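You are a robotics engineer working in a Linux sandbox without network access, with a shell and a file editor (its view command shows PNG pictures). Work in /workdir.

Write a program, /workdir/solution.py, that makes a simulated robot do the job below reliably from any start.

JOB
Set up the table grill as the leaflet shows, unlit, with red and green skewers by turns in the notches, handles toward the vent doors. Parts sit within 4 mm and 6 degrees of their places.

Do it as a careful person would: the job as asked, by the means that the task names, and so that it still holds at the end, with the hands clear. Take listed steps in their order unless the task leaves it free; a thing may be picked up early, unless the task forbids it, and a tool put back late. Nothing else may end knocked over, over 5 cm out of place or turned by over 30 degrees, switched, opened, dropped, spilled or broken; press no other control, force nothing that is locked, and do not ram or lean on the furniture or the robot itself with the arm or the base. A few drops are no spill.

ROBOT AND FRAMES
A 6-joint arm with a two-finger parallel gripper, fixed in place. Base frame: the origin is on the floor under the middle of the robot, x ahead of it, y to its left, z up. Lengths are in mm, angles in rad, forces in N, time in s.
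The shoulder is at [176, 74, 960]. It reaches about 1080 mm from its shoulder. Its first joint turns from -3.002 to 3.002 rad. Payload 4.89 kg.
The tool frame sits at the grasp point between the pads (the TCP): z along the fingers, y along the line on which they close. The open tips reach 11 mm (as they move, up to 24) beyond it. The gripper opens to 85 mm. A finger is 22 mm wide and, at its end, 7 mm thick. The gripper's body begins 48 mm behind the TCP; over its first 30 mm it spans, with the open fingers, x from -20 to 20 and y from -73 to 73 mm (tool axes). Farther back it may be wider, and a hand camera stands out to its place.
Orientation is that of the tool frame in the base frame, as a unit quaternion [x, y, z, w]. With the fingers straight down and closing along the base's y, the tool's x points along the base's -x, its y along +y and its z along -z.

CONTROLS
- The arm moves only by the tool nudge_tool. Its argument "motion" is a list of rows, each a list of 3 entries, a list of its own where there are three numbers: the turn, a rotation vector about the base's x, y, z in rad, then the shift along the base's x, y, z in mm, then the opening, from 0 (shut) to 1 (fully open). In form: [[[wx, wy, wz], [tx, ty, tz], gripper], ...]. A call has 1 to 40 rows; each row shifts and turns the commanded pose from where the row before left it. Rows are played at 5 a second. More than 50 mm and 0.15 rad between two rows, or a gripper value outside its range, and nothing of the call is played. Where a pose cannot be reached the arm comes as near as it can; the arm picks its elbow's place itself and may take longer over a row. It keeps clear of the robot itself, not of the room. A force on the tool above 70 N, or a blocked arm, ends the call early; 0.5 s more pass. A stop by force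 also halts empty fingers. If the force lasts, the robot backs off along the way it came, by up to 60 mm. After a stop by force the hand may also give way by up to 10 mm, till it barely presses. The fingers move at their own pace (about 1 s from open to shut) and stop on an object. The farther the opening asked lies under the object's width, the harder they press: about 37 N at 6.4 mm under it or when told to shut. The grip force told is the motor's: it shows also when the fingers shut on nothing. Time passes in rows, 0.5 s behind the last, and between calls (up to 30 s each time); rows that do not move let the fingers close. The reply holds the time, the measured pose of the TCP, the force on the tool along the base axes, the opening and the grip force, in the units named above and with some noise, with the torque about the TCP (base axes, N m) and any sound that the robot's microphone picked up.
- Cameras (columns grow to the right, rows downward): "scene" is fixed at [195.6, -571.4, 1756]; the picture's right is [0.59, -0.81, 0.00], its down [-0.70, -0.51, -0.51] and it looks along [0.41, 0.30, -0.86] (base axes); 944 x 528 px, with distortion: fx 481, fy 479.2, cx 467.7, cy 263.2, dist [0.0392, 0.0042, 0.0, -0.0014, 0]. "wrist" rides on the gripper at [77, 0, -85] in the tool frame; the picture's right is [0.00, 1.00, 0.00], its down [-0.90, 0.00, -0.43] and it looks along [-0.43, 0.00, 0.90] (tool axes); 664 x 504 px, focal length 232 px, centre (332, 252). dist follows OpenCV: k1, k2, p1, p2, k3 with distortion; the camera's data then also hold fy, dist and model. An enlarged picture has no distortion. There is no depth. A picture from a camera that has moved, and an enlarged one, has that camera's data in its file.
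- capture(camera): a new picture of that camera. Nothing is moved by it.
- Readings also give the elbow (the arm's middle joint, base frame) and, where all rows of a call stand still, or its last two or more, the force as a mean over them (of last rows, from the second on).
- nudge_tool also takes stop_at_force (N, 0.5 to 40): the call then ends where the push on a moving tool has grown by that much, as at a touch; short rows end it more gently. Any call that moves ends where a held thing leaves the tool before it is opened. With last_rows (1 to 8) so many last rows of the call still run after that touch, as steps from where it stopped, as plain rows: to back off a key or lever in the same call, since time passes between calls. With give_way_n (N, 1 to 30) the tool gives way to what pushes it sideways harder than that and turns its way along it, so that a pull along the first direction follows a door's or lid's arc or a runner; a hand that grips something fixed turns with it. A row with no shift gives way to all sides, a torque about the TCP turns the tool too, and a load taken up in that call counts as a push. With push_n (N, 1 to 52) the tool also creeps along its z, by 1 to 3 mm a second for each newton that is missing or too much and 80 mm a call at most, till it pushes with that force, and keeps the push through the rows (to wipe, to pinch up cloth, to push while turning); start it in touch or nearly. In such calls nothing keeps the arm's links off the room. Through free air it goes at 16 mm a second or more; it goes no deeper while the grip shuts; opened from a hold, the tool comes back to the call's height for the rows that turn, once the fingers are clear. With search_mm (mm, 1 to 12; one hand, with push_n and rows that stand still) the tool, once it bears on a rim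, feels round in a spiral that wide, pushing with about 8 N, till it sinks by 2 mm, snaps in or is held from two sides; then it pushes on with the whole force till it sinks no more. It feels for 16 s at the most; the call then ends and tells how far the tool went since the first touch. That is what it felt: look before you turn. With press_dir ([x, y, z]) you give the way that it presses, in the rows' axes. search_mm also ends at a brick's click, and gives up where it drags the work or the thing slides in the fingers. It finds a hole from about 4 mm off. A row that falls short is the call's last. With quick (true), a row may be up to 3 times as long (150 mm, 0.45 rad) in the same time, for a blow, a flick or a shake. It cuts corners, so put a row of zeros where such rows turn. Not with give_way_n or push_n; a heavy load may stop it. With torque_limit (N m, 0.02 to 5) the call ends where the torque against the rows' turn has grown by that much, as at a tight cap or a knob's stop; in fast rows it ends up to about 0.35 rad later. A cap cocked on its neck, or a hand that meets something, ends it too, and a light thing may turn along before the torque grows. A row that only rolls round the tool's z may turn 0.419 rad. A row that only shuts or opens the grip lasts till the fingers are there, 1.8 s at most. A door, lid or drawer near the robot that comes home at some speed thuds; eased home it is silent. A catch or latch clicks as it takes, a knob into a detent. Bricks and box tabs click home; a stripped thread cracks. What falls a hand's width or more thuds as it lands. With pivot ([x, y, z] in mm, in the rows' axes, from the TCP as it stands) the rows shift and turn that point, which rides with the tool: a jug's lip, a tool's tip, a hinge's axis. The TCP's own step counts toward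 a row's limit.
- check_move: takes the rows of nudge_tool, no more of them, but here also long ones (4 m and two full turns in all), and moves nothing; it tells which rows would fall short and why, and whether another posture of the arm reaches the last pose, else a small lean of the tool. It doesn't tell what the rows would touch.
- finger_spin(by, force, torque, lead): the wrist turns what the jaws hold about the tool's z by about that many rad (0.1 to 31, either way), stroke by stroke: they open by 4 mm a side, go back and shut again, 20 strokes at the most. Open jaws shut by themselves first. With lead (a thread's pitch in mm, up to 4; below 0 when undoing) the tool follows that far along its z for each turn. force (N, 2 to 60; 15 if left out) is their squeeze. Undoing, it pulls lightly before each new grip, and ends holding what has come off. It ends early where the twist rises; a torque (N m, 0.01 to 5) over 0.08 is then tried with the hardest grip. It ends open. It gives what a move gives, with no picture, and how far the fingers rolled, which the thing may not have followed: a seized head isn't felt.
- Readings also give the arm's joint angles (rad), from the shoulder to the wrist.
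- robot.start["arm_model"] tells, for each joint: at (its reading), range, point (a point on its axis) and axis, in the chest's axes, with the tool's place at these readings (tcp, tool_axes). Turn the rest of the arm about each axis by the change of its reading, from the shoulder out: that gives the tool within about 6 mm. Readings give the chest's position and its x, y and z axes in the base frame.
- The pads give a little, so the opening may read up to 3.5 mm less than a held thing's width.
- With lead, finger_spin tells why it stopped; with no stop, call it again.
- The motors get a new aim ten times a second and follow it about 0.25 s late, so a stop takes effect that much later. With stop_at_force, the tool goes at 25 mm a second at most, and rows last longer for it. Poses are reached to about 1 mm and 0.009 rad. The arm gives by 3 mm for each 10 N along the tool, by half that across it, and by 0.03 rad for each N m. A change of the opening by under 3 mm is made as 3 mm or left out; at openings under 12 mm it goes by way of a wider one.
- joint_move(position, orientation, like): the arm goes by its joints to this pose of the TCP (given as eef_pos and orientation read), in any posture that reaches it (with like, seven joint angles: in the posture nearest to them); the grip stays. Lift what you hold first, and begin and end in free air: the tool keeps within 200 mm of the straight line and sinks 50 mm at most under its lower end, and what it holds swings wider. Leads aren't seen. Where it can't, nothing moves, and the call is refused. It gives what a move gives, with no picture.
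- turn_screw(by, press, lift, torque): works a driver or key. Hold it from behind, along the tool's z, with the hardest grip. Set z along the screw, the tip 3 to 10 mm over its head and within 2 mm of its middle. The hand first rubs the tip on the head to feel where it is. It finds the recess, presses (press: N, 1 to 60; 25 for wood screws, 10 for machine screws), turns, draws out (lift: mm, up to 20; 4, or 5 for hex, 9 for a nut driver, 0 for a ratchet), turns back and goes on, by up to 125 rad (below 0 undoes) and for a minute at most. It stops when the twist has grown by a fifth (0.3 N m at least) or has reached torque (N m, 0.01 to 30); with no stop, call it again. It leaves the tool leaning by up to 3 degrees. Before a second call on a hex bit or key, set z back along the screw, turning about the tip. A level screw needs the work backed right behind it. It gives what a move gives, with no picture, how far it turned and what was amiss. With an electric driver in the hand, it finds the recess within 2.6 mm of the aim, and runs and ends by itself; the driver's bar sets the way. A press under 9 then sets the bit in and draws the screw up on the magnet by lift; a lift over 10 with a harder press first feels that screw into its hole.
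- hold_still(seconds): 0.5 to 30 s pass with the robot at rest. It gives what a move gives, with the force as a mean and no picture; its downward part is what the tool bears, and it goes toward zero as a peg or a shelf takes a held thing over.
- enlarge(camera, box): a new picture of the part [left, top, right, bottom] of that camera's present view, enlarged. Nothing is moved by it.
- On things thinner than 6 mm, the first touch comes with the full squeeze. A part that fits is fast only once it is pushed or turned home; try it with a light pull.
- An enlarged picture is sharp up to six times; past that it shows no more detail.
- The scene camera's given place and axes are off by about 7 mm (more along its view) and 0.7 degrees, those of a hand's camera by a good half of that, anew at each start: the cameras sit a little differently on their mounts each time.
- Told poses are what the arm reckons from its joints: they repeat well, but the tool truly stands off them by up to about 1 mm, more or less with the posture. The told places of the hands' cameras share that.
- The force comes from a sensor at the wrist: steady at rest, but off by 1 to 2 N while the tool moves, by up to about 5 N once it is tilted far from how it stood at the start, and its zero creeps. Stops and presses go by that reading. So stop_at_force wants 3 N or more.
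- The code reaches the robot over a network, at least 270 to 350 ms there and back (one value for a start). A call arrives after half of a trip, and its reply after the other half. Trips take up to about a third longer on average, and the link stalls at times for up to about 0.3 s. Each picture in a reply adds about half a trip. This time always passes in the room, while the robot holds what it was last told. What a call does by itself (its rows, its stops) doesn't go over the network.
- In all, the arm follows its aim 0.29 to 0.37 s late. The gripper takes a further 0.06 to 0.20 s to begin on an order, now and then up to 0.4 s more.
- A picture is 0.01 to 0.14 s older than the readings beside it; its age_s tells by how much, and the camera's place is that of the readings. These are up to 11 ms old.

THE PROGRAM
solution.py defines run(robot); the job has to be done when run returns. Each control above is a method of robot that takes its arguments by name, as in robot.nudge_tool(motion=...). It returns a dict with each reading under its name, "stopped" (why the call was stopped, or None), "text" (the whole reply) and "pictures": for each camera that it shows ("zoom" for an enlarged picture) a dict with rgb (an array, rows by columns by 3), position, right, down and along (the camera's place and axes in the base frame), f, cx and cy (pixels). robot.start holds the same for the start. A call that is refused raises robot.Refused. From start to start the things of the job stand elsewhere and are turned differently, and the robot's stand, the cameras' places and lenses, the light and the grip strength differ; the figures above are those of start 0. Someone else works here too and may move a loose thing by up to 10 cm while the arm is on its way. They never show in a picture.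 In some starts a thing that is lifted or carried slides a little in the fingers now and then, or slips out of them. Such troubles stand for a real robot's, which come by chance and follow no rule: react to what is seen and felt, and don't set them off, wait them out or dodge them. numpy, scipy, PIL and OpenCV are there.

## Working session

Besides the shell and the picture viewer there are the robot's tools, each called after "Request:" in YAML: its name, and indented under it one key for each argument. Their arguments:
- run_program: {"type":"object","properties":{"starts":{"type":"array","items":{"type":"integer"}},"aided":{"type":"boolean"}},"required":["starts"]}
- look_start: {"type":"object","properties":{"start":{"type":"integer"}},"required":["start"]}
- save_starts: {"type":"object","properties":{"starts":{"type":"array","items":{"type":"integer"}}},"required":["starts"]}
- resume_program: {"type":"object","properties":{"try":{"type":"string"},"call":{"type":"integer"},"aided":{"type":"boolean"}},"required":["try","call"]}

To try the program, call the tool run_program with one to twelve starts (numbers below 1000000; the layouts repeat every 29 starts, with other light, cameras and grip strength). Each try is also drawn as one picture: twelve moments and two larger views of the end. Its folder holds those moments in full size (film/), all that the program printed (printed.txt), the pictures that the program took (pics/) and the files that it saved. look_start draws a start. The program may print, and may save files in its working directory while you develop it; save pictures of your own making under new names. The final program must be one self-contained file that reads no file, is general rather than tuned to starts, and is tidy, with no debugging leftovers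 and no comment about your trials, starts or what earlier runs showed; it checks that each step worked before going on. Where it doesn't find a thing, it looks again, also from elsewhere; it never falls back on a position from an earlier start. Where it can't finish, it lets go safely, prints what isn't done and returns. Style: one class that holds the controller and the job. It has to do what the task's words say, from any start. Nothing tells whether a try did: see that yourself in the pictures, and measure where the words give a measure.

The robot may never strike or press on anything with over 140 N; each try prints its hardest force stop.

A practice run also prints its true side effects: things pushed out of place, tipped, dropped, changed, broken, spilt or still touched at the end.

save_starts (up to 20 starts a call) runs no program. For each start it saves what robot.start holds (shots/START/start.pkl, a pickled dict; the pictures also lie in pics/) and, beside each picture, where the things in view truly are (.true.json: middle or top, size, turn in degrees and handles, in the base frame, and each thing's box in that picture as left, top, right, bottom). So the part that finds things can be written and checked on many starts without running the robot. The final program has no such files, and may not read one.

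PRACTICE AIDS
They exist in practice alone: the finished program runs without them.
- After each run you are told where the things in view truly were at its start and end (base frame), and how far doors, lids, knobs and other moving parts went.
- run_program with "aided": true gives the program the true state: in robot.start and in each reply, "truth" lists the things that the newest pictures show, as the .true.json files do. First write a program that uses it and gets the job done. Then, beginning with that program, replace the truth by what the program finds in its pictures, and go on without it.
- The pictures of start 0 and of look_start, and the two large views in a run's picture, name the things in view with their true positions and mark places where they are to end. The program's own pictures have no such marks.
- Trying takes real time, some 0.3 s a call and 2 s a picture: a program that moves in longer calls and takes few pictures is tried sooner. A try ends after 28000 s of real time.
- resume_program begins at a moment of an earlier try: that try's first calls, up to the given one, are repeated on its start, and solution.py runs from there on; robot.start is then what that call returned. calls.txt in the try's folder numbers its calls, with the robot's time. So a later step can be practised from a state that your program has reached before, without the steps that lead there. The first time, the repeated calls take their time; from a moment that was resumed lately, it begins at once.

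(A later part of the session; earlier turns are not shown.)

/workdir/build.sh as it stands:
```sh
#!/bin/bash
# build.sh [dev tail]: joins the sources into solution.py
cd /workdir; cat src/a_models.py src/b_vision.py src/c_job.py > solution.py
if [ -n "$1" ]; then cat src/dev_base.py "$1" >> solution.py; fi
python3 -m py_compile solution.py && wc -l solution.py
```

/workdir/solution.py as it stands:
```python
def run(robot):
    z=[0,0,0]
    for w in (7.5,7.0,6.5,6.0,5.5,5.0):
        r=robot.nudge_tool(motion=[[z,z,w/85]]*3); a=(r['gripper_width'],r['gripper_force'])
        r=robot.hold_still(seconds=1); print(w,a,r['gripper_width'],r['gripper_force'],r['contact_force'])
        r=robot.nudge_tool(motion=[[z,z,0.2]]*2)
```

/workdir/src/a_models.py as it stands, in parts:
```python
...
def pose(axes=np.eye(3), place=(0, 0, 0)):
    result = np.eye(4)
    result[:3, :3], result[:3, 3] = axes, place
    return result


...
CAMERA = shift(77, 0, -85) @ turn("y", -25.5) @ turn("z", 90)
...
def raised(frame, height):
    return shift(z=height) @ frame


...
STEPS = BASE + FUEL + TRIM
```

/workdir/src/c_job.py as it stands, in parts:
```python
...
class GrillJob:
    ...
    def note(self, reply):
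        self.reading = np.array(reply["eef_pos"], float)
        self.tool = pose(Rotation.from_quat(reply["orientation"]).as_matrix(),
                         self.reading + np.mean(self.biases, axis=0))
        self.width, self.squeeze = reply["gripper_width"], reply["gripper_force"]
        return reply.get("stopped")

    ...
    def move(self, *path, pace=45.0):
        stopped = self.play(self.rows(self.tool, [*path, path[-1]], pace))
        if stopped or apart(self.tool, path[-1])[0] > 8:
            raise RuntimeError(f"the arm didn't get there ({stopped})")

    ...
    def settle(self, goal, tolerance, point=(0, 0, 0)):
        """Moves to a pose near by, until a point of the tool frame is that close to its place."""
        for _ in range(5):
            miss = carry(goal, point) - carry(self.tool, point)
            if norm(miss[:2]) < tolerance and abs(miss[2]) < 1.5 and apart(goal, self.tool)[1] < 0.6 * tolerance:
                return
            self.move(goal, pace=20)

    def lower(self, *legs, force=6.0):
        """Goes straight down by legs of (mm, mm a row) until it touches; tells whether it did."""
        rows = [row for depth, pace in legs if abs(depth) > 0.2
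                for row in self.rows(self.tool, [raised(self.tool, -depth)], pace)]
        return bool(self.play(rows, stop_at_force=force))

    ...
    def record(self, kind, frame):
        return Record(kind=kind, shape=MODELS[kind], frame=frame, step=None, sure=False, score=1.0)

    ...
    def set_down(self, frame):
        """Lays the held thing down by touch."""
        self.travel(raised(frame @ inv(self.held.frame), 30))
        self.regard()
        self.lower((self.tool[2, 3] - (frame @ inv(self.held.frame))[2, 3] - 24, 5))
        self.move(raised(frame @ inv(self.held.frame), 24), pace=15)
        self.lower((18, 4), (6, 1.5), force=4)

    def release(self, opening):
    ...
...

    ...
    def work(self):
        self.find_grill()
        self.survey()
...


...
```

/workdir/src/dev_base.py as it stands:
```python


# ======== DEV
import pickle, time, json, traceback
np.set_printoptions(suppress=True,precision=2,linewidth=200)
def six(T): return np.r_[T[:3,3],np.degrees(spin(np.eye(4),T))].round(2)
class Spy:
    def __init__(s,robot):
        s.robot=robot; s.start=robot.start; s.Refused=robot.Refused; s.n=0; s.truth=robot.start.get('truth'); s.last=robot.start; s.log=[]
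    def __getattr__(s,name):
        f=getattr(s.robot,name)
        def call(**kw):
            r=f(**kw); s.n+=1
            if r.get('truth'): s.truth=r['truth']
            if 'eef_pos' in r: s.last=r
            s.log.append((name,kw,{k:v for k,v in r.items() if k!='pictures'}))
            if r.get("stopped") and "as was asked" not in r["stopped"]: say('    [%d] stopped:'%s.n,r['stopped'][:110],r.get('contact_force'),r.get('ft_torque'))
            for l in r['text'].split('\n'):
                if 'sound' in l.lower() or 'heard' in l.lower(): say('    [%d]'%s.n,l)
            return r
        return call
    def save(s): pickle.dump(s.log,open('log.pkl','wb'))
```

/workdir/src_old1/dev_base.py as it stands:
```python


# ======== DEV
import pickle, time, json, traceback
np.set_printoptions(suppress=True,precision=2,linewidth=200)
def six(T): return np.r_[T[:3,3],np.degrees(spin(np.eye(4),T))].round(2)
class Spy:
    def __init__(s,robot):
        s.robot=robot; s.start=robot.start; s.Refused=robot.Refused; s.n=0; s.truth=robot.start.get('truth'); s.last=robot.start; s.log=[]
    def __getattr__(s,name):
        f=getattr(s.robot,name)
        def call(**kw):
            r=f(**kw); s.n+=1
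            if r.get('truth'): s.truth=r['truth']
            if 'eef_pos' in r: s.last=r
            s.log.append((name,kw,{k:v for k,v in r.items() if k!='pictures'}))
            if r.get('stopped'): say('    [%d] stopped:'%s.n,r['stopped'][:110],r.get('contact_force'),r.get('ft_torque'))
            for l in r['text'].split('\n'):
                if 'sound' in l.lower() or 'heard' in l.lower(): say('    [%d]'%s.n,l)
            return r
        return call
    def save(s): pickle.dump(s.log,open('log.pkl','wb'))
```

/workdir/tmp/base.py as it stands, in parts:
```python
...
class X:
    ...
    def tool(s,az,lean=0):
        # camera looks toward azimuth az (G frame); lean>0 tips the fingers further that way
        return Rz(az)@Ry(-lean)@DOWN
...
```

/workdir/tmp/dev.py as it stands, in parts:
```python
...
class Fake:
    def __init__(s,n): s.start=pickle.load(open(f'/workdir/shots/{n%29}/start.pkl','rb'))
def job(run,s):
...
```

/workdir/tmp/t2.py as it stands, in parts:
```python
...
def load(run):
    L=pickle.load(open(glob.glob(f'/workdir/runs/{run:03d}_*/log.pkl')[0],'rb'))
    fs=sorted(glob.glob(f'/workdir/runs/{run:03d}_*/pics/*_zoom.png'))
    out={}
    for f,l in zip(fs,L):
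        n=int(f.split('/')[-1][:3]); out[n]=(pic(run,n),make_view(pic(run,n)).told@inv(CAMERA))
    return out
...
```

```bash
        self.failed.pop()
        self.play(self.rows(self.tool, [thing.frame @ tool for tool in path[1:]], 5), stop_at_force=6)
        self.move(raised(thing.frame @ path[-2], 1), raised(thing.frame @ path[-2], 60), pace=20)
        thing.frame = stroke.landed.frame

    def install(self, step):
        """One go at a step: its part ends in the seat, or ready for the next go."""
        seat = carry(self.grill @ step.seat, MODELS[step.kind].middle)
        if self.missing()[step.kind]:
            self.survey()
        if self.missing()[step.kind]:
            self.search_grill(step.kind)
        loose = [(norm(carry(thing.frame, thing.shape.middle) - seat), thing) for thing in self.things
                 if thing.kind == step.kind and not thing.step]
        if not loose:
            raise RuntimeError(f"found no {step.kind}")
        loose.sort(key=lambda pair: pair[0])
        astray = loose[0][0] < 18
        loose = [thing for _, thing in loose[:1 if astray else None]]
        if astray and self.seated(loose[0], step, self.locate(loose[0]), 3.0):
            return
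        for thing in loose:
            if not thing.sure:
                self.locate(thing)
            plan = self.seating(thing, step, self.others(thing))
            if plan:
                return self.place(thing, step, plan)
        for thing in loose:
            plan = self.staging(thing, step, self.others(thing))
            if plan:
                return self.lay_ready(thing, plan)
            stroke = self.swinging(thing, step, self.others(thing)) if "skewer" in step.kind else None
            if stroke:
                return self.swing(thing, stroke)
        if astray:
            loose[0].step = step
            return
        raise RuntimeError(f"found no way to take the {step.kind}")

    def recover(self):
        """Lays a held thing back where it was taken, and measures the grill anew if it has moved."""
        if self.held:
            opening = self.held.opening
            self.set_down(self.held.origin)
            self.release(opening)

    def done(self, step):
        return any(thing.step is step for thing in self.things)

    def complete(self, steps):
        """Does the steps in their order; tells whether all are done."""
        for step in steps:
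            for _ in range(8):
                try:
                    if not self.done(step):
                        self.recover()
                        self.install(step)
                except (RuntimeError, self.robot.Refused) as setback:
                    print(f"Setback: {setback}")
            if not self.done(step):
                return False
        return True

    def review(self, steps, outlooks):
        """Looks again at the parts of these steps, and redoes those that have left their seats."""
        views = self.look_round(self.grill, outlooks)
        for thing in self.parts():
            if any(thing.step is step for step in steps):
                self.seated(thing, thing.step, views, 3.3)
        return self.complete(steps)

    def work(self):
        self.find_grill()
        self.survey()
        if self.complete(BASE + FUEL) and self.review(FUEL, ((-70, 14, 230), (70, 14, 230))) and self.complete(TRIM):
            self.review(TRIM, ((70, 25, 270), (0, 50, 250), (-70, 25, 270)))


def run(robot):
    GrillJob(robot).work()
EOF
sed -i 's/    def lower(s,\*legs,\*\*k):/    def lower(s,*legs,**k):/' tmp/e2.py
cat > tmp/e2.py <<'EOF'
class Dev(GrillJob):
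    def G(s,T): return six(inv(s.grill)@T)
    def tag(s): return f"[{s.robot.n} t{s.robot.last.get('clock',0):.0f}]"
    def find_grill(s):
        super().find_grill(); pickle.dump((s.grill,s.mount),open('cal.pkl','wb'))
    def snap(s):
        pickle.dump(dict(n=s.robot.n,grill=s.grill,mount=s.mount,biases=s.biases,opening=s.opening,things=[(t.kind,t.frame,next((i for i,q in enumerate(STEPS) if q is t.step),None),t.sure) for t in s.things]),open(f'snap{s.robot.n:04d}.pkl','wb'))
    def install(s,step):
        s.snap(); say(s.tag(),'INSTALL',step.kind,six(step.seat)[:2])
        try: return super().install(step)
        except RuntimeError as e: say(s.tag(),'   SETBACK',e); raise
    def take_stock(s,views):
        super().take_stock(views); say(s.tag(),' stock',' '.join(f"{t.kind[:5]}:{t.score:.2f}" for t in s.parts() if not t.step))
    def search_grill(s,kind):
        n=len(s.things); super().search_grill(kind); say(s.tag(),' search_grill',[(s.G(t.frame),round(t.score,2)) for t in s.things[n:]])
    def locate(s,thing):
        try: return super().locate(thing)
        finally: say(s.tag(),' locate',s.G(thing.frame),round(thing.score,2))
    def swing(s,thing,stroke):
        say(s.tag(),' swing',round(stroke.cost,1),s.G(thing.frame),s.G(stroke.landed.frame),'lean',round(slant(-stroke.path[0][:3,2]))); super().swing(thing,stroke)
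    def approach(s,thing,tool,opening):
        f=thing.frame
        try: super().approach(thing,tool,opening)
        finally: say(s.tag(),' approach',round(s.lastscore,2),six(inv(f)@thing.frame))
    def pick(s,thing,p):
        a=thing.frame@p.grip.taken; b=p.goal.frame@p.grip.held; f=thing.frame
        say(s.tag(),f" plan c{p.cost:.1f} w{p.grip.width} lean {slant(-a[:3,2]):.0f}/{slant(-b[:3,2]):.0f} roll {posture(a,s.shoulder).roll:.1f}/{posture(b,s.shoulder).roll:.1f} in {p.entry.room:.1f} out {p.exit.room:.1f}@{p.exit.opening:.0f} lift {p.lift} at",s.G(f)[:3])
        super().pick(thing,p); say(s.tag(),' picked width',s.width,'cmd',round(s.opening,1),'N',s.squeeze)
    lastscore=0
    def fit(s,thing,views,starts,spread,axes=None):
        r=super().fit(thing,views,starts,spread,axes); s.lastscore=r[1]; return r
    def sight_grill(s,views,covers):
        r=super().sight_grill(views,covers); s.gscore=agreement(MODELS['grill'],r,views,covers); return r
    def regard(s,seat=None):
        h=s.held.frame; r=super().regard(seat); pads=shift(z=tip_reach(s.held.grip.width)-6)
        say(s.tag(),' regard',round(s.lastscore,2),'slide',six(inv(pads)@s.held.frame@inv(h)@pads),'grill',round(s.gscore,2),s.G(r)[[0,1,2,5]]); return r
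    def lower(s,*legs,**k):
        a=s.tool; r=super().lower(*legs,**k)
        if r or s.held: say(s.tag(),' lower',r,round(sum(l[0] for l in legs),1),'went',(s.grill[:3,:3].T@(s.tool[:3,3]-a[:3,3])).round(1),'F',s.robot.last['contact_force'],*(['thing',s.G(s.tool@s.held.frame)] if s.held else []))
        return r
    def seated(s,thing,step,views,*a):
        r=super().seated(thing,step,views,*a); seat=s.grill@step.seat
        say(s.tag(),' seated',thing.kind,len(views),r,round(thing.score,2),six(inv(seat)@nearest_twin(thing.shape,thing.frame,seat))); return r
    def review(s,*a):
        s.snap(); return super().review(*a)
def run(robot):
    robot=Spy(robot); j=Dev(robot)
    try: j.work()
    except Exception: traceback.print_exc()
    robot.save()
EOF
sed -i 's/^            if r.get(.stopped.): say/            if r.get("stopped") and "as was asked" not in r["stopped"]: say/' src/dev_base.py
cat > tmp/t12.py <<'EOF'
exec(open('dev.py').read())
import os
for s in map(int,sys.argv[1:]):
    j=job(8,s); j.things=[]
    for k,f,u in pickle.load(open(f'stock{s}.pkl','rb')): j.things.append(j.record(k,f)); j.things[-1].sure=u
    def desc(p,th):
        a=th.frame@p.grip.taken; b=p.goal.frame@p.grip.held
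        return f"c{p.cost:.1f} l{slant(-a[:3,2]):.0f}/{slant(-b[:3,2]):.0f} r{p.entry.room:.1f}/{p.exit.room:.1f}"+(f" lift{p.lift}" if p.lift else '')
    out=[]; t=time.time()
    for st in STEPS:
        seat=(j.grill@st.seat)[:3,3]
        for k in range(4):
            loose=sorted([t for t in j.things if t.kind==st.kind and not t.step],key=lambda t:norm(t.frame[:3,3]-seat))
            p=None
            for th in loose:
                p=j.seating(th,st,j.others(th))
                if p: break
            if p:
                out.append(st.kind[:3]+' '+desc(p,th)); 
                goal=raised(th.frame@p.grip.taken,65)
                hub = j.grill @ shift(0, -60, CRUISE + 90) @ turn("z", 90) @ DOWN
                if j.route(hub,goal) is None: out.append('NOROUTE')
                break
            th=loose[0]; p=j.staging(th,st,j.others(th))
            if p: 
                out.append('STAGE '+desc(p,th)); goal=raised(th.frame@p.grip.taken,65); th.frame=p.goal.landed
                hub = j.grill @ shift(0, -60, CRUISE + 90) @ turn("z", 90) @ DOWN
                if j.route(hub,goal) is None: out.append('NOROUTE')
                continue
            k=j.swinging(th,st,j.others(th)) if 'skewer' in st.kind else None
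            if k: out.append(f'SWING c{k.cost:.1f} {apart(th.frame,k.landed.frame)[1]:.0f} l{slant(-k.path[0][:3,2]):.0f}'); th.frame=k.landed.frame; continue
            out.append('NONE '+st.kind); break
        th.frame=j.grill@st.seat; th.step=st
    print('==',s,round(time.time()-t),' | '.join(out))
EOF
cd tmp; (OMP_NUM_THREADS=1 python3 t12.py 0 2 4 6 > o1.txt 2>&1 &  OMP_NUM_THREADS=1 python3 t12.py 7 10 16 18 > o2.txt 2>&1; wait); cat o1.txt o2.txt
```

```text
== 0 10 STAGE c3.3 l30/30 r4.8/5.0 | ash c3.1 l0/0 r7.0/5.0 | fir c2.0 l0/0 r7.0/5.0 | log c5.9 l0/0 r7.0/1.5 lift6 | log c6.0 l0/0 r7.0/1.5 lift6 | log c6.0 l0/0 r7.0/1.5 lift6 | log c6.1 l0/0 r7.0/1.5 lift6 | STAGE c4.6 l34/65 r3.5/5.0 | ven c2.0 l62/28 r6.1/5.0 | STAGE c2.9 l49/65 r7.0/5.0 | ven c2.0 l55/35 r7.0/5.0 | rai c4.8 l14/0 r4.5/3.8 | rai c3.0 l0/0 r7.0/3.8 | gla c1.8 l0/0 r7.0/5.0 | red c2.0 l0/0 r5.6/5.0 | gre c2.0 l0/0 r5.6/5.0 | red c2.0 l0/0 r5.6/5.0 | gre c2.0 l0/0 r5.6/5.0 | SWING c3.6 25 l10 | red c2.1 l0/0 r5.6/5.0 | gre c2.0 l0/0 r5.6/5.0
== 2 7 ash c3.0 l2/0 r6.9/5.0 | fir c2.0 l0/0 r7.0/5.0 | log c6.0 l0/0 r7.0/1.5 lift6 | log c6.0 l0/0 r7.0/1.5 lift6 | log c6.1 l0/0 r7.0/1.5 lift6 | log c6.1 l0/0 r7.0/1.5 lift6 | ven c2.0 l29/28 r6.1/5.0 | STAGE c7.9 l31/67 r1.6/5.0 | ven c1.9 l62/28 r6.1/5.0 | rai c4.9 l14/0 r4.6/3.8 | rai c3.1 l0/0 r7.0/3.8 | gla c1.8 l0/0 r7.0/5.0 | red c2.0 l0/0 r5.6/5.0 | gre c2.0 l0/0 r5.6/5.0 | red c2.0 l0/0 r5.6/5.0 | gre c2.0 l0/0 r5.6/5.0 | SWING c2.6 25 l10 | red c2.1 l0/0 r5.6/5.0 | gre c2.1 l0/0 r5.6/5.0
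== 4 8 ash c6.2 l10/10 r7.0/1.7 lift5 | fir c2.3 l0/0 r7.0/5.0 | log c5.9 l0/0 r7.0/1.5 lift6 | log c5.9 l0/0 r7.0/1.5 lift6 | log c5.9 l0/0 r7.0/1.5 lift6 | log c6.0 l0/0 r7.0/1.5 lift6 | STAGE c3.5 l45/65 r4.2/5.0 | ven c2.1 l55/35 r7.0/5.0 | STAGE c2.8 l47/65 r6.8/5.0 | ven c2.0 l55/35 r7.0/5.0 | rai c4.5 l14/0 r6.2/3.8 | rai c3.0 l0/0 r7.0/3.8 | gla c1.7 l0/0 r7.0/5.0 | red c2.0 l0/0 r5.7/5.0 | gre c2.1 l0/0 r5.7/5.0 | red c2.0 l0/0 r5.7/5.0 | gre c2.0 l0/0 r5.7/5.0 | SWING c3.8 25 l20 | red c2.1 l0/0 r5.7/5.0 | gre c2.0 l0/0 r5.7/5.0
== 6 8 ash c6.7 l10/10 r7.0/1.7 lift5 | fir c2.0 l0/0 r7.0/5.0 | log c6.0 l0/0 r7.0/1.5 lift6 | log c6.0 l0/0 r7.0/1.5 lift6 | log c6.1 l0/0 r7.0/1.5 lift6 | log c6.1 l0/0 r7.0/1.5 lift6 | STAGE c3.1 l47/55 r7.0/5.0 | ven c3.6 l40/50 r7.0/5.0 | STAGE c16.2 l15/28 r7.0/5.0 | STAGE c2.2 l47/65 r7.0/5.0 | ven c2.0 l55/35 r7.0/5.0 | rai c4.5 l14/0 r7.0/3.8 | rai c3.1 l0/0 r7.0/3.8 | gla c1.8 l0/0 r7.0/5.0 | red c2.0 l0/0 r5.6/5.0 | gre c2.0 l0/0 r5.6/5.0 | red c2.0 l0/0 r5.6/5.0 | gre c2.0 l0/0 r5.6/5.0 | SWING c3.8 25 l20 | red c2.1 l0/0 r5.6/5.0 | gre c2.1 l0/0 r5.6/5.0
== 7 9 STAGE c3.3 l30/30 r4.8/5.0 | ash c3.1 l0/0 r7.0/5.0 | fir c2.5 l0/0 r7.0/5.0 | log c6.0 l0/0 r7.0/1.5 lift6 | log c6.0 l0/0 r7.0/1.5 lift6 | log c6.0 l0/0 r7.0/1.5 lift6 | log c6.1 l0/0 r7.0/1.5 lift6 | STAGE c3.0 l36/65 r7.0/5.0 | ven c1.9 l62/28 r6.1/5.0 | STAGE c8.2 l46/70 r1.3/5.0 | ven c1.9 l62/28 r6.1/5.0 | rai c4.7 l14/0 r5.2/3.8 | rai c3.1 l0/0 r7.0/3.8 | gla c1.8 l16/0 r7.0/5.0 | red c2.1 l0/0 r5.6/5.0 | gre c2.0 l0/0 r5.6/5.0 | red c2.0 l0/0 r5.6/5.0 | gre c3.7 l30/30 r7.0/5.0 | SWING c3.9 25 l20 | red c2.1 l0/0 r5.6/5.0 | STAGE c2.7 l10/10 r7.0/5.0 | gre c3.3 l10/10 r7.0/5.0
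== 10 7 ash c3.1 l0/0 r6.8/5.0 | fir c2.0 l0/0 r7.0/5.0 | log c6.2 l0/0 r7.0/1.5 lift6 | log c6.1 l0/0 r7.0/1.5 lift6 | log c6.1 l0/0 r7.0/1.5 lift6 | log c6.1 l0/0 r7.0/1.5 lift6 | ven c2.4 l20/20 r5.8/5.0 | STAGE c7.3 l45/70 r1.8/5.0 | ven c3.5 l62/28 r4.0/5.0 | rai c5.6 l14/0 r4.5/3.8 | rai c3.5 l0/0 r7.0/3.8 | gla c1.7 l0/0 r7.0/5.0 | red c2.1 l0/0 r5.6/5.0 | gre c2.1 l0/0 r5.6/5.0 | red c2.0 l0/0 r5.6/5.0 | gre c2.1 l0/0 r5.6/5.0 | SWING c3.7 25 l20 | red c2.1 l0/0 r5.6/5.0 | gre c2.1 l0/0 r5.6/5.0
== 16 6 ash c3.7 l20/20 r6.3/5.0 | fir c2.0 l0/0 r7.0/5.0 | log c6.0 l0/0 r7.0/1.5 lift6 | log c6.0 l0/0 r7.0/1.5 lift6 | log c6.0 l0/0 r7.0/1.5 lift6 | log c6.1 l0/0 r7.0/1.5 lift6 | ven c2.0 l28/28 r6.1/5.0 | STAGE c2.8 l35/65 r7.0/5.0 | ven c1.9 l55/35 r7.0/5.0 | rai c5.2 l14/0 r4.5/3.8 | rai c3.1 l0/0 r7.0/3.8 | gla c1.7 l0/0 r7.0/5.0 | red c2.0 l0/0 r5.6/5.0 | gre c2.0 l0/0 r5.6/5.0 | red c2.0 l0/0 r5.6/5.0 | gre c2.0 l0/0 r5.6/5.0 | SWING c2.2 35 l0 | red c2.1 l0/0 r5.6/5.0 | gre c2.0 l0/0 r5.6/5.0
== 18 8 STAGE c3.4 l30/30 r4.8/5.0 | ash c3.1 l0/0 r7.0/5.0 | fir c2.0 l0/0 r7.0/5.0 | log c6.0 l0/0 r7.0/1.5 lift6 | log c6.0 l0/0 r7.0/1.5 lift6 | log c6.1 l0/0 r7.0/1.5 lift6 | log c6.1 l0/0 r7.0/1.5 lift6 | STAGE c3.8 l47/65 r3.0/5.0 | ven c1.9 l62/28 r6.1/5.0 | STAGE c4.1 l59/60 r7.0/4.9 | ven c3.9 l40/50 r7.0/5.0 | rai c4.7 l14/0 r5.6/3.8 | rai c3.1 l0/0 r7.0/3.8 | gla c2.0 l26/10 r7.0/5.0 | red c2.0 l0/0 r5.6/5.0 | gre c2.0 l0/0 r5.6/5.0 | red c2.0 l0/0 r5.6/5.0 | gre c2.0 l0/0 r5.7/5.0 | SWING c3.8 25 l20 | red c2.1 l0/0 r5.6/5.0 | gre c2.1 l0/0 r5.7/5.0
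```

```bash
cd /workdir && python3 - <<'EOF'
p='src/c_job.py'; s=open(p).read()
a='''        self.lower((self.tool[2, 3] - (frame @ inv(self.held.frame))[2, 3] - 24, 5))
        self.move(raised(frame @ inv(self.held.frame), 24), pace=15)
        self.lower((18, 4), (6, 1.5), force=4)
'''
b='''        self.settle(raised(frame @ inv(self.held.frame), 25), 0.8)
        self.lower((19, 4), (6, 1.5), force=4)
'''
assert a in s; open(p,'w').write(s.replace(a,b))
EOF
./build.sh tmp/e2.py
```

```text
1485 solution.py
```

Request:
run_program:
  starts: [0,4,7,18]

```text
start 0: the program ran to its end; ended at 50 s after 22 calls; force stops 0; side effects: none; picture: runs/014_start0/film.png
truly, at the start (base frame, mm): table grill middle [721.0, -339.0, 803.0], turned -135.0 degrees; ash pan middle [1051.0, -77.0, 759.0], turned 168.0 degrees; fire grate middle [891.0, -170.0, 759.0], turned -45.0 degrees; glaze pot middle [751.0, -55.0, 774.0], turned -132.0 degrees; charcoal log middle [467.0, -368.0, 761.0], turned 177.0 degrees; charcoal log middle [422.0, -413.0, 761.0], turned 177.0 degrees; charcoal log middle [376.0, -458.0, 761.0], turned 177.0 degrees; charcoal log middle [331.0, -503.0, 761.0], turned 177.0 degrees; vent door middle [877.0, 108.0, 747.0], turned -161.0 degrees; vent door middle [857.0, 11.0, 753.0], turned -135.0 degrees; notched rail middle [585.0, -203.0, 759.0], turned -135.0 degrees; notched rail middle [613.0, -231.0, 759.0], turned -135.0 degrees; tuna skewer middle [647.0, -501.0, 758.0], turned -131.0 degrees; leek skewer middle [504.0, -573.0, 758.0], turned -135.0 degrees; tuna skewer middle [572.0, -505.0, 758.0], turned -135.0 degrees; leek skewer middle [470.0, -607.0, 758.0], turned -135.0 degrees
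truly, at the end (base frame, mm): table grill middle [721.0, -339.0, 803.0], turned -135.0 degrees; ash pan middle [1051.0, -77.0, 759.0], turned 168.0 degrees; fire grate middle [891.0, -170.0, 759.0], turned -45.0 degrees; glaze pot middle [751.0, -55.0, 774.0], turned -132.0 degrees; charcoal log middle [467.0, -368.0, 761.0], turned 177.0 degrees; charcoal log middle [422.0, -413.0, 761.0], turned 177.0 degrees; charcoal log middle [376.0, -458.0, 761.0], turned 177.0 degrees; charcoal log middle [331.0, -503.0, 761.0], turned 177.0 degrees; vent door middle [877.0, 108.0, 747.0], turned -161.0 degrees; vent door middle [857.0, 11.0, 753.0], turned -135.0 degrees; notched rail middle [585.0, -203.0, 759.0], turned -135.0 degrees; notched rail middle [613.0, -231.0, 759.0], turned -135.0 degrees; tuna skewer middle [647.0, -501.0, 758.0], turned -131.0 degrees; leek skewer middle [504.0, -573.0, 758.0], turned -135.0 degrees; tuna skewer middle [572.0, -505.0, 758.0], turned -135.0 degrees; leek skewer middle [470.0, -607.0, 758.0], turned -135.0 degrees
Traceback (most recent call last):
  File "solution.py", line 1483, in run
    try: j.work()
         ~~~~~~^^
  File "solution.py", line 1407, in work
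    self.survey()
    ~~~~~~~~~~~^^
  File "solution.py", line 1016, in survey
    self.take_stock([self.look(carry(self.grill, (x, -10, 0)), 290, 430, side, zenith)
    ~~~~~~~~~~~~~~~^^^^^^^^^^^^^^^^^^^^^^^^^^^^^^^^^^^^^^^^^^^^^^^^^^^^^^^^^^^^^^^^^^^
  File "solution.py", line 1448, in take_stock
    super().take_stock(views); say(s.tag(),' stock',' '.join(f"{t.kind[:5]}:{t.score:.2f}" for t in s.parts() if not t.step))
                               ^^^
NameError: name 'say' is not defined. Did you mean: 'Spy'?

start 4: the program ran to its end; ended at 52 s after 22 calls; force stops 0; side effects: none; picture: runs/014_start4/film.png
truly, at the start (base frame, mm): table grill middle [719.0, -209.0, 803.0], turned -134.0 degrees; ash pan middle [978.0, 90.0, 759.0], turned 178.0 degrees; fire grate middle [889.0, -81.0, 759.0], turned 132.0 degrees; glaze pot middle [732.0, 79.0, 774.0], turned -114.0 degrees; charcoal log middle [465.0, -244.0, 761.0], turned 173.0 degrees; charcoal log middle [421.0, -290.0, 761.0], turned 173.0 degrees; charcoal log middle [377.0, -337.0, 761.0], turned 173.0 degrees; charcoal log middle [333.0, -383.0, 761.0], turned 173.0 degrees; vent door middle [844.0, 223.0, 747.0], turned -128.0 degrees; vent door middle [747.0, 131.0, 747.0], turned 174.0 degrees; notched rail middle [579.0, -77.0, 759.0], turned -134.0 degrees; notched rail middle [626.0, -88.0, 759.0], turned 47.0 degrees; tuna skewer middle [607.0, -345.0, 758.0], turned -134.0 degrees; leek skewer middle [507.0, -449.0, 758.0], turned -134.0 degrees; tuna skewer middle [574.0, -379.0, 758.0], turned -134.0 degrees; leek skewer middle [474.0, -483.0, 758.0], turned -134.0 degrees
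truly, at the end (base frame, mm): table grill middle [719.0, -209.0, 803.0], turned -134.0 degrees; ash pan middle [978.0, 90.0, 759.0], turned 178.0 degrees; fire grate middle [889.0, -81.0, 759.0], turned 132.0 degrees; glaze pot middle [732.0, 79.0, 774.0], turned -114.0 degrees; charcoal log middle [465.0, -244.0, 761.0], turned 173.0 degrees; charcoal log middle [421.0, -290.0, 761.0], turned 173.0 degrees; charcoal log middle [377.0, -337.0, 761.0], turned 173.0 degrees; charcoal log middle [333.0, -383.0, 761.0], turned 173.0 degrees; vent door middle [844.0, 223.0, 747.0], turned -128.0 degrees; vent door middle [747.0, 131.0, 747.0], turned 174.0 degrees; notched rail middle [579.0, -77.0, 759.0], turned -134.0 degrees; notched rail middle [626.0, -88.0, 759.0], turned 47.0 degrees; leek skewer middle [507.0, -449.0, 758.0], turned -134.0 degrees; leek skewer middle [474.0, -483.0, 758.0], turned -134.0 degrees; tuna skewer middle [540.0, -414.0, 758.0], turned -134.0 degrees; leek skewer middle [441.0, -518.0, 758.0], turned -134.0 degrees
Traceback (most recent call last):
  File "solution.py", line 1483, in run
    try: j.work()
         ~~~~~~^^
  File "solution.py", line 1407, in work
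    self.survey()
    ~~~~~~~~~~~^^
  File "solution.py", line 1016, in survey
    self.take_stock([self.look(carry(self.grill, (x, -10, 0)), 290, 430, side, zenith)
    ~~~~~~~~~~~~~~~^^^^^^^^^^^^^^^^^^^^^^^^^^^^^^^^^^^^^^^^^^^^^^^^^^^^^^^^^^^^^^^^^^^
  File "solution.py", line 1448, in take_stock
    super().take_stock(views); say(s.tag(),' stock',' '.join(f"{t.kind[:5]}:{t.score:.2f}" for t in s.parts() if not t.step))
                               ^^^
NameError: name 'say' is not defined. Did you mean: 'Spy'?

start 7: the program ran to its end; ended at 49 s after 22 calls; force stops 0; side effects: none; picture: runs/014_start7/film.png
truly, at the start (base frame, mm): table grill middle [483.0, 654.0, 803.0], turned -45.0 degrees; ash pan middle [195.0, 986.0, 759.0], turned 72.0 degrees; fire grate middle [372.0, 841.0, 759.0], turned -137.0 degrees; glaze pot middle [165.0, 653.0, 770.0], turned 64.0 degrees; charcoal log middle [511.0, 399.0, 761.0], turned -111.0 degrees; charcoal log middle [556.0, 354.0, 761.0], turned -111.0 degrees; charcoal log middle [602.0, 309.0, 761.0], turned -111.0 degrees; charcoal log middle [647.0, 263.0, 761.0], turned -111.0 degrees; vent door middle [123.0, 742.0, 760.0], turned -140.0 degrees; vent door middle [253.0, 690.0, 753.0], turned -103.0 degrees; notched rail middle [347.0, 518.0, 759.0], turned -45.0 degrees; notched rail middle [375.0, 546.0, 759.0], turned -45.0 degrees; tuna skewer middle [615.0, 538.0, 758.0], turned -45.0 degrees; leek skewer middle [717.0, 436.0, 758.0], turned -45.0 degrees; tuna skewer middle [640.0, 494.0, 758.0], turned -37.0 degrees; leek skewer middle [796.0, 444.0, 758.0], turned 126.0 degrees
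truly, at the end (base frame, mm): table grill middle [483.0, 654.0, 803.0], turned -45.0 degrees; ash pan middle [195.0, 986.0, 759.0], turned 72.0 degrees; fire grate middle [372.0, 841.0, 759.0], turned -137.0 degrees; glaze pot middle [165.0, 653.0, 770.0], turned 64.0 degrees; charcoal log middle [511.0, 399.0, 761.0], turned -111.0 degrees; charcoal log middle [556.0, 354.0, 761.0], turned -111.0 degrees; charcoal log middle [602.0, 309.0, 761.0], turned -111.0 degrees; charcoal log middle [647.0, 263.0, 761.0], turned -111.0 degrees; vent door middle [123.0, 742.0, 760.0], turned -140.0 degrees; vent door middle [253.0, 690.0, 753.0], turned -103.0 degrees; notched rail middle [347.0, 518.0, 759.0], turned -45.0 degrees; notched rail middle [375.0, 546.0, 759.0], turned -45.0 degrees; tuna skewer middle [615.0, 538.0, 758.0], turned -45.0 degrees; leek skewer middle [717.0, 436.0, 758.0], turned -45.0 degrees; tuna skewer middle [640.0, 494.0, 758.0], turned -37.0 degrees; leek skewer middle [796.0, 444.0, 758.0], turned 126.0 degrees
Traceback (most recent call last):
  File "solution.py", line 1483, in run
    try: j.work()
         ~~~~~~^^
  File "solution.py", line 1407, in work
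    self.survey()
    ~~~~~~~~~~~^^
  File "solution.py", line 1016, in survey
    self.take_stock([self.look(carry(self.grill, (x, -10, 0)), 290, 430, side, zenith)
    ~~~~~~~~~~~~~~~^^^^^^^^^^^^^^^^^^^^^^^^^^^^^^^^^^^^^^^^^^^^^^^^^^^^^^^^^^^^^^^^^^^
  File "solution.py", line 1448, in take_stock
    super().take_stock(views); say(s.tag(),' stock',' '.join(f"{t.kind[:5]}:{t.score:.2f}" for t in s.parts() if not t.step))
                               ^^^
NameError: name 'say' is not defined. Did you mean: 'Spy'?

start 18: the program ran to its end; ended at 51 s after 22 calls; force stops 0; side effects: none; picture: runs/014_start18/film.png
truly, at the start (base frame, mm): table grill middle [694.0, -512.0, 803.0], turned -137.0 degrees; ash pan middle [997.0, -270.0, 759.0], turned 132.0 degrees; fire grate middle [871.0, -351.0, 759.0], turned -47.0 degrees; glaze pot middle [684.0, -215.0, 770.0], turned -120.0 degrees; charcoal log middle [438.0, -530.0, 761.0], turned 174.0 degrees; charcoal log middle [391.0, -573.0, 761.0], turned 174.0 degrees; charcoal log middle [344.0, -616.0, 761.0], turned 174.0 degrees; charcoal log middle [297.0, -660.0, 761.0], turned 174.0 degrees; vent door middle [883.0, -85.0, 760.0], turned -168.0 degrees; vent door middle [808.0, -114.0, 747.0], turned -68.0 degrees; notched rail middle [563.0, -370.0, 759.0], turned -137.0 degrees; notched rail middle [590.0, -400.0, 759.0], turned -137.0 degrees; tuna skewer middle [573.0, -640.0, 758.0], turned -137.0 degrees; leek skewer middle [467.0, -737.0, 758.0], turned -137.0 degrees; tuna skewer middle [537.0, -672.0, 758.0], turned -137.0 degrees; leek skewer middle [431.0, -769.0, 758.0], turned -137.0 degrees
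truly, at the end (base frame, mm): table grill middle [694.0, -512.0, 803.0], turned -137.0 degrees; ash pan middle [997.0, -270.0, 759.0], turned 132.0 degrees; fire grate middle [871.0, -351.0, 759.0], turned -47.0 degrees; glaze pot middle [684.0, -215.0, 770.0], turned -120.0 degrees; charcoal log middle [438.0, -530.0, 761.0], turned 174.0 degrees; charcoal log middle [391.0, -573.0, 761.0], turned 174.0 degrees; charcoal log middle [344.0, -616.0, 761.0], turned 174.0 degrees; charcoal log middle [297.0, -660.0, 761.0], turned 174.0 degrees; vent door middle [883.0, -85.0, 760.0], turned -168.0 degrees; vent door middle [808.0, -114.0, 747.0], turned -68.0 degrees; notched rail middle [563.0, -370.0, 759.0], turned -137.0 degrees; notched rail middle [590.0, -400.0, 759.0], turned -137.0 degrees; tuna skewer middle [573.0, -640.0, 758.0], turned -137.0 degrees; leek skewer middle [467.0, -737.0, 758.0], turned -137.0 degrees; tuna skewer middle [537.0, -672.0, 758.0], turned -137.0 degrees; leek skewer middle [431.0, -769.0, 758.0], turned -137.0 degrees
Traceback (most recent call last):
  File "solution.py", line 1483, in run
    try: j.work()
         ~~~~~~^^
  File "solution.py", line 1407, in work
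    self.survey()
    ~~~~~~~~~~~^^
  File "solution.py", line 1016, in survey
    self.take_stock([self.look(carry(self.grill, (x, -10, 0)), 290, 430, side, zenith)
    ~~~~~~~~~~~~~~~^^^^^^^^^^^^^^^^^^^^^^^^^^^^^^^^^^^^^^^^^^^^^^^^^^^^^^^^^^^^^^^^^^^
  File "solution.py", line 1448, in take_stock
    super().take_stock(views); say(s.tag(),' stock',' '.join(f"{t.kind[:5]}:{t.score:.2f}" for t in s.parts() if not t.step))
                               ^^^
NameError: name 'say' is not defined. Did you mean: 'Spy'?
```

```bash
cd /workdir && cat >> src/dev_base.py <<'EOF'
LOG=open('dev.txt','w')
def say(*a): print(*a,file=LOG,flush=True)
EOF
cat > tmp/mock.py <<'EOF'
# offline smoke test of solution.py (dev build) with a kinematic mock and no vision: mock.py RUN S...
import sys,os,pickle,glob,time
os.makedirs('/workdir/tmp/mock',exist_ok=True); os.chdir('/workdir/tmp/mock')
exec(open('/workdir/solution.py').read())
class Mock:
    class Refused(Exception): pass
    def __init__(s,n):
        s.start=pickle.load(open(f'/workdir/shots/{n%29}/start.pkl','rb')); s.w=85; s.f=0; s.t=0; s.want=None
        s.T=pose(Rotation.from_quat(s.start['orientation']).as_matrix(),s.start['eef_pos'])
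    def reply(s): return dict(eef_pos=s.T[:3,3].tolist(),orientation=Rotation.from_matrix(s.T[:3,:3]).as_quat().tolist(),gripper_width=s.w,gripper_force=s.f,contact_force=[0,0,0],stopped=None,text='',clock=s.t)
    def nudge_tool(s,motion,**k):
        assert 1<=len(motion)<=40
        for w,t,g in motion:
            assert norm(w)<=.15 and norm(t)<=50 and 0<=g<=1
            s.T=pose(Rotation.from_rotvec(w).as_matrix()@s.T[:3,:3],s.T[:3,3]+t); s.t+=.2
        s.w=g*85; s.f=0; s.t+=.9
        if s.want and s.w<s.want: s.w,s.f=s.want,20
        return s.reply()
    def capture(s,camera,**k):
        C=s.T@CAMERA; p=dict(rgb=np.zeros((60,80,3)),f=30,cx=40,cy=30,position=C[:3,3],right=C[:3,0],down=C[:3,1],along=C[:3,2]); s.t+=.6
        return dict(pictures={'wrist':p,'zoom':p},text='')
    enlarge=capture
agreement=lambda *a: .8
refine=lambda shape,start,*a,**k: start
sweep=lambda *a,**k: []
B=Dev if 'Dev' in globals() else GrillJob
class M(B):
    def find_grill(s):
        s.grill,_=pickle.load(open(f'/workdir/runs/{RUN:03d}_start{S}/cal.pkl','rb')); s.things=[s.record('grill',s.grill)]
    def take_stock(s,views):
        if len(s.things)>1: return
        s.things=[]
        for k,f,_,u in pickle.load(open(sorted(glob.glob(f'/workdir/runs/{RUN:03d}_start{S}/snap*.pkl'))[0],'rb'))['things'] if RUN>8 else [(k,f,0,u) for k,f,u in pickle.load(open(f'/workdir/tmp/stock{S}.pkl','rb'))]: s.things.append(s.record(k,f)); s.things[-1].sure=u
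    def pick(s,thing,p): R.want=None; s.w=p.grip.width; super().pick(thing,p)
    def approach(s,*a): super().approach(*a); R.want=getattr(s,'w',None); s.w=None
    def release(s,o): R.want=None; super().release(o)
RUN=int(sys.argv[1])
for S in map(int,sys.argv[2:]):
    R=Mock(S); t=time.time(); j=M(Spy(R) if 'Spy' in globals() else R); j.work(); print(S,'done',sum(j.done(s) for s in STEPS),'sim',round(R.t),'cpu',round(time.time()-t))
EOF
./build.sh tmp/e2.py; OMP_NUM_THREADS=1 python3 tmp/mock.py 8 0 2 4 6 7 10 16 18 2>&1 | tail -30
```

```text
1487 solution.py
0 done 17 sim 762 cpu 11
2 done 17 sim 696 cpu 8
4 done 17 sim 726 cpu 9
6 done 17 sim 771 cpu 10
7 done 17 sim 821 cpu 10
10 done 17 sim 681 cpu 8
16 done 17 sim 687 cpu 8
18 done 17 sim 790 cpu 9
```

Request:
run_program:
  starts: [0,4,7,18]

```text
start 0: the program ran to its end; ended at 268 s after 120 calls; force stops 0; side effects: none; picture: runs/015_start0/film.png
truly, at the start (base frame, mm): table grill middle [721.0, -339.0, 803.0], turned -135.0 degrees; ash pan middle [1051.0, -77.0, 759.0], turned 168.0 degrees; fire grate middle [891.0, -170.0, 759.0], turned -45.0 degrees; glaze pot middle [751.0, -55.0, 774.0], turned -132.0 degrees; charcoal log middle [467.0, -368.0, 761.0], turned 177.0 degrees; charcoal log middle [422.0, -413.0, 761.0], turned 177.0 degrees; charcoal log middle [376.0, -458.0, 761.0], turned 177.0 degrees; charcoal log middle [331.0, -503.0, 761.0], turned 177.0 degrees; vent door middle [877.0, 108.0, 747.0], turned -161.0 degrees; vent door middle [857.0, 11.0, 753.0], turned -135.0 degrees; notched rail middle [585.0, -203.0, 759.0], turned -135.0 degrees; notched rail middle [613.0, -231.0, 759.0], turned -135.0 degrees; tuna skewer middle [647.0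, -501.0, 758.0], turned -131.0 degrees; leek skewer middle [504.0, -573.0, 758.0], turned -135.0 degrees; tuna skewer middle [572.0, -505.0, 758.0], turned -135.0 degrees; leek skewer middle [470.0, -607.0, 758.0], turned -135.0 degrees
truly, at the end (base frame, mm): table grill middle [721.0, -339.0, 803.0], turned -135.0 degrees; ash pan middle [705.0, -322.0, 787.0], turned 45.0 degrees; fire grate middle [704.0, -322.0, 809.0], turned -135.0 degrees; glaze pot middle [751.0, -55.0, 774.0], turned -132.0 degrees; charcoal log middle [757.0, -294.0, 816.0], turned 132.0 degrees; charcoal log middle [676.0, -376.0, 816.0], turned 132.0 degrees; charcoal log middle [376.0, -458.0, 761.0], turned 125.0 degrees; charcoal log middle [331.0, -503.0, 761.0], turned 125.0 degrees; vent door middle [877.0, 108.0, 747.0], turned -161.0 degrees; vent door middle [858.0, 11.0, 753.0], turned -135.0 degrees; notched rail middle [585.0, -203.0, 759.0], turned -135.0 degrees; notched rail middle [613.0, -231.0, 759.0], turned -135.0 degrees; tuna skewer middle [647.0, -501.0, 758.0], turned -131.0 degrees; leek skewer middle [504.0, -573.0, 758.0], turned -135.0 degrees; tuna skewer middle [572.0, -505.0, 758.0], turned -135.0 degrees; leek skewer middle [470.0, -607.0, 758.0], turned -135.0 degrees
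Setback: found no way to take the log
Setback: found no way to take the log
Setback: found no way to take the log
Setback: found no way to take the log
Setback: found no way to take the log
Setback: found no way to take the log
Setback: found no way to take the log
Setback: found no way to take the log

start 4: the program ran to its end; ended at 282 s after 120 calls; force stops 0; side effects: none; picture: runs/015_start4/film.png
truly, at the start (base frame, mm): table grill middle [719.0, -209.0, 803.0], turned -134.0 degrees; ash pan middle [978.0, 90.0, 759.0], turned 178.0 degrees; fire grate middle [889.0, -81.0, 759.0], turned 132.0 degrees; glaze pot middle [732.0, 79.0, 774.0], turned -114.0 degrees; charcoal log middle [465.0, -244.0, 761.0], turned 173.0 degrees; charcoal log middle [421.0, -290.0, 761.0], turned 173.0 degrees; charcoal log middle [377.0, -337.0, 761.0], turned 173.0 degrees; charcoal log middle [333.0, -383.0, 761.0], turned 173.0 degrees; vent door middle [844.0, 223.0, 747.0], turned -128.0 degrees; vent door middle [747.0, 131.0, 747.0], turned 174.0 degrees; notched rail middle [579.0, -77.0, 759.0], turned -134.0 degrees; notched rail middle [626.0, -88.0, 759.0], turned 47.0 degrees; tuna skewer middle [607.0, -345.0, 758.0], turned -134.0 degrees; leek skewer middle [507.0, -449.0, 758.0], turned -134.0 degrees; tuna skewer middle [574.0, -379.0, 758.0], turned -134.0 degrees; leek skewer middle [474.0, -483.0, 758.0], turned -134.0 degrees
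truly, at the end (base frame, mm): table grill middle [719.0, -209.0, 803.0], turned -134.0 degrees; ash pan middle [702.0, -192.0, 787.0], turned -134.0 degrees; fire grate middle [701.0, -193.0, 809.0], turned -134.0 degrees; glaze pot middle [732.0, 79.0, 774.0], turned -114.0 degrees; charcoal log middle [757.0, -166.0, 816.0], turned 162.0 degrees; charcoal log middle [674.0, -247.0, 816.0], turned 162.0 degrees; charcoal log middle [727.0, -136.0, 816.0], turned 162.0 degrees; charcoal log middle [333.0, -383.0, 761.0], turned 132.0 degrees; vent door middle [844.0, 223.0, 747.0], turned -128.0 degrees; vent door middle [747.0, 131.0, 747.0], turned 174.0 degrees; notched rail middle [579.0, -77.0, 759.0], turned -134.0 degrees; notched rail middle [626.0, -88.0, 759.0], turned 47.0 degrees; leek skewer middle [507.0, -449.0, 758.0], turned -134.0 degrees; leek skewer middle [474.0, -483.0, 758.0], turned -134.0 degrees; tuna skewer middle [540.0, -414.0, 758.0], turned -134.0 degrees; leek skewer middle [441.0, -518.0, 758.0], turned -134.0 degrees
Setback: found no way to take the log
Setback: found no way to take the log
Setback: found no way to take the log
Setback: found no way to take the log
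Setback: found no way to take the log
Setback: found no way to take the log
Setback: found no way to take the log
Setback: found no way to take the log

start 7: the program ran to its end; ended at 273 s after 123 calls; force stops 0; side effects: none; picture: runs/015_start7/film.png
truly, at the start (base frame, mm): table grill middle [483.0, 654.0, 803.0], turned -45.0 degrees; ash pan middle [195.0, 986.0, 759.0], turned 72.0 degrees; fire grate middle [372.0, 841.0, 759.0], turned -137.0 degrees; glaze pot middle [165.0, 653.0, 770.0], turned 64.0 degrees; charcoal log middle [511.0, 399.0, 761.0], turned -111.0 degrees; charcoal log middle [556.0, 354.0, 761.0], turned -111.0 degrees; charcoal log middle [602.0, 309.0, 761.0], turned -111.0 degrees; charcoal log middle [647.0, 263.0, 761.0], turned -111.0 degrees; vent door middle [123.0, 742.0, 760.0], turned -140.0 degrees; vent door middle [253.0, 690.0, 753.0], turned -103.0 degrees; notched rail middle [347.0, 518.0, 759.0], turned -45.0 degrees; notched rail middle [375.0, 546.0, 759.0], turned -45.0 degrees; tuna skewer middle [615.0, 538.0, 758.0], turned -45.0 degrees; leek skewer middle [717.0, 436.0, 758.0], turned -45.0 degrees; tuna skewer middle [640.0, 494.0, 758.0], turned -37.0 degrees; leek skewer middle [796.0, 444.0, 758.0], turned 126.0 degrees
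truly, at the end (base frame, mm): table grill middle [483.0, 654.0, 803.0], turned -45.0 degrees; ash pan middle [467.0, 637.0, 787.0], turned -45.0 degrees; fire grate middle [465.0, 636.0, 809.0], turned -45.0 degrees; glaze pot middle [165.0, 653.0, 770.0], turned 64.0 degrees; charcoal log middle [438.0, 692.0, 816.0], turned -116.0 degrees; charcoal log middle [523.0, 609.0, 816.0], turned -116.0 degrees; charcoal log middle [602.0, 309.0, 761.0], turned -150.0 degrees; charcoal log middle [647.0, 263.0, 761.0], turned -150.0 degrees; vent door middle [253.0, 690.0, 753.0], turned -103.0 degrees; notched rail middle [347.0, 518.0, 759.0], turned -45.0 degrees; notched rail middle [375.0, 546.0, 759.0], turned -45.0 degrees; tuna skewer middle [615.0, 538.0, 758.0], turned -45.0 degrees; leek skewer middle [717.0, 436.0, 758.0], turned -45.0 degrees; tuna skewer middle [640.0, 494.0, 758.0], turned -37.0 degrees; leek skewer middle [796.0, 444.0, 758.0], turned 126.0 degrees; tuna skewer middle [683.0, 470.0, 758.0], turned -45.0 degrees
Setback: found no way to take the log
Setback: found no way to take the log
Setback: found no way to take the log
Setback: found no way to take the log
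Setback: found no way to take the log
Setback: found no way to take the log
Setback: found no way to take the log
Setback: found no way to take the log

start 18: the program ran to its end; ended at 339 s after 143 calls; force stops 0; side effects: none; picture: runs/015_start18/film.png
truly, at the start (base frame, mm): table grill middle [694.0, -512.0, 803.0], turned -137.0 degrees; ash pan middle [997.0, -270.0, 759.0], turned 132.0 degrees; fire grate middle [871.0, -351.0, 759.0], turned -47.0 degrees; glaze pot middle [684.0, -215.0, 770.0], turned -120.0 degrees; charcoal log middle [438.0, -530.0, 761.0], turned 174.0 degrees; charcoal log middle [391.0, -573.0, 761.0], turned 174.0 degrees; charcoal log middle [344.0, -616.0, 761.0], turned 174.0 degrees; charcoal log middle [297.0, -660.0, 761.0], turned 174.0 degrees; vent door middle [883.0, -85.0, 760.0], turned -168.0 degrees; vent door middle [808.0, -114.0, 747.0], turned -68.0 degrees; notched rail middle [563.0, -370.0, 759.0], turned -137.0 degrees; notched rail middle [590.0, -400.0, 759.0], turned -137.0 degrees; tuna skewer middle [573.0, -640.0, 758.0], turned -137.0 degrees; leek skewer middle [467.0, -737.0, 758.0], turned -137.0 degrees; tuna skewer middle [537.0, -672.0, 758.0], turned -137.0 degrees; leek skewer middle [431.0, -769.0, 758.0], turned -137.0 degrees
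truly, at the end (base frame, mm): table grill middle [694.0, -512.0, 803.0], turned -137.0 degrees; ash pan middle [677.0, -494.0, 787.0], turned -137.0 degrees; fire grate middle [677.0, -494.0, 809.0], turned -138.0 degrees; glaze pot middle [683.0, -215.0, 770.0], turned -120.0 degrees; charcoal log middle [731.0, -470.0, 816.0], turned 131.0 degrees; charcoal log middle [649.0, -550.0, 816.0], turned 131.0 degrees; charcoal log middle [344.0, -616.0, 761.0], turned 119.0 degrees; charcoal log middle [297.0, -660.0, 761.0], turned 119.0 degrees; vent door middle [883.0, -85.0, 760.0], turned -168.0 degrees; vent door middle [808.0, -114.0, 747.0], turned -68.0 degrees; notched rail middle [563.0, -370.0, 759.0], turned -137.0 degrees; notched rail middle [590.0, -400.0, 759.0], turned -137.0 degrees; tuna skewer middle [573.0, -640.0, 758.0], turned -137.0 degrees; leek skewer middle [467.0, -737.0, 758.0], turned -137.0 degrees; tuna skewer middle [537.0, -672.0, 758.0], turned -137.0 degrees; leek skewer middle [431.0, -769.0, 758.0], turned -137.0 degrees
Setback: the fire grate slipped out of the fingers
Setback: found no way to take the log
Setback: found no way to take the log
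Setback: found no way to take the log
Setback: found no way to take the log
Setback: found no way to take the log
Setback: found no way to take the log
Setback: found no way to take the log
Setback: found no way to take the log
```

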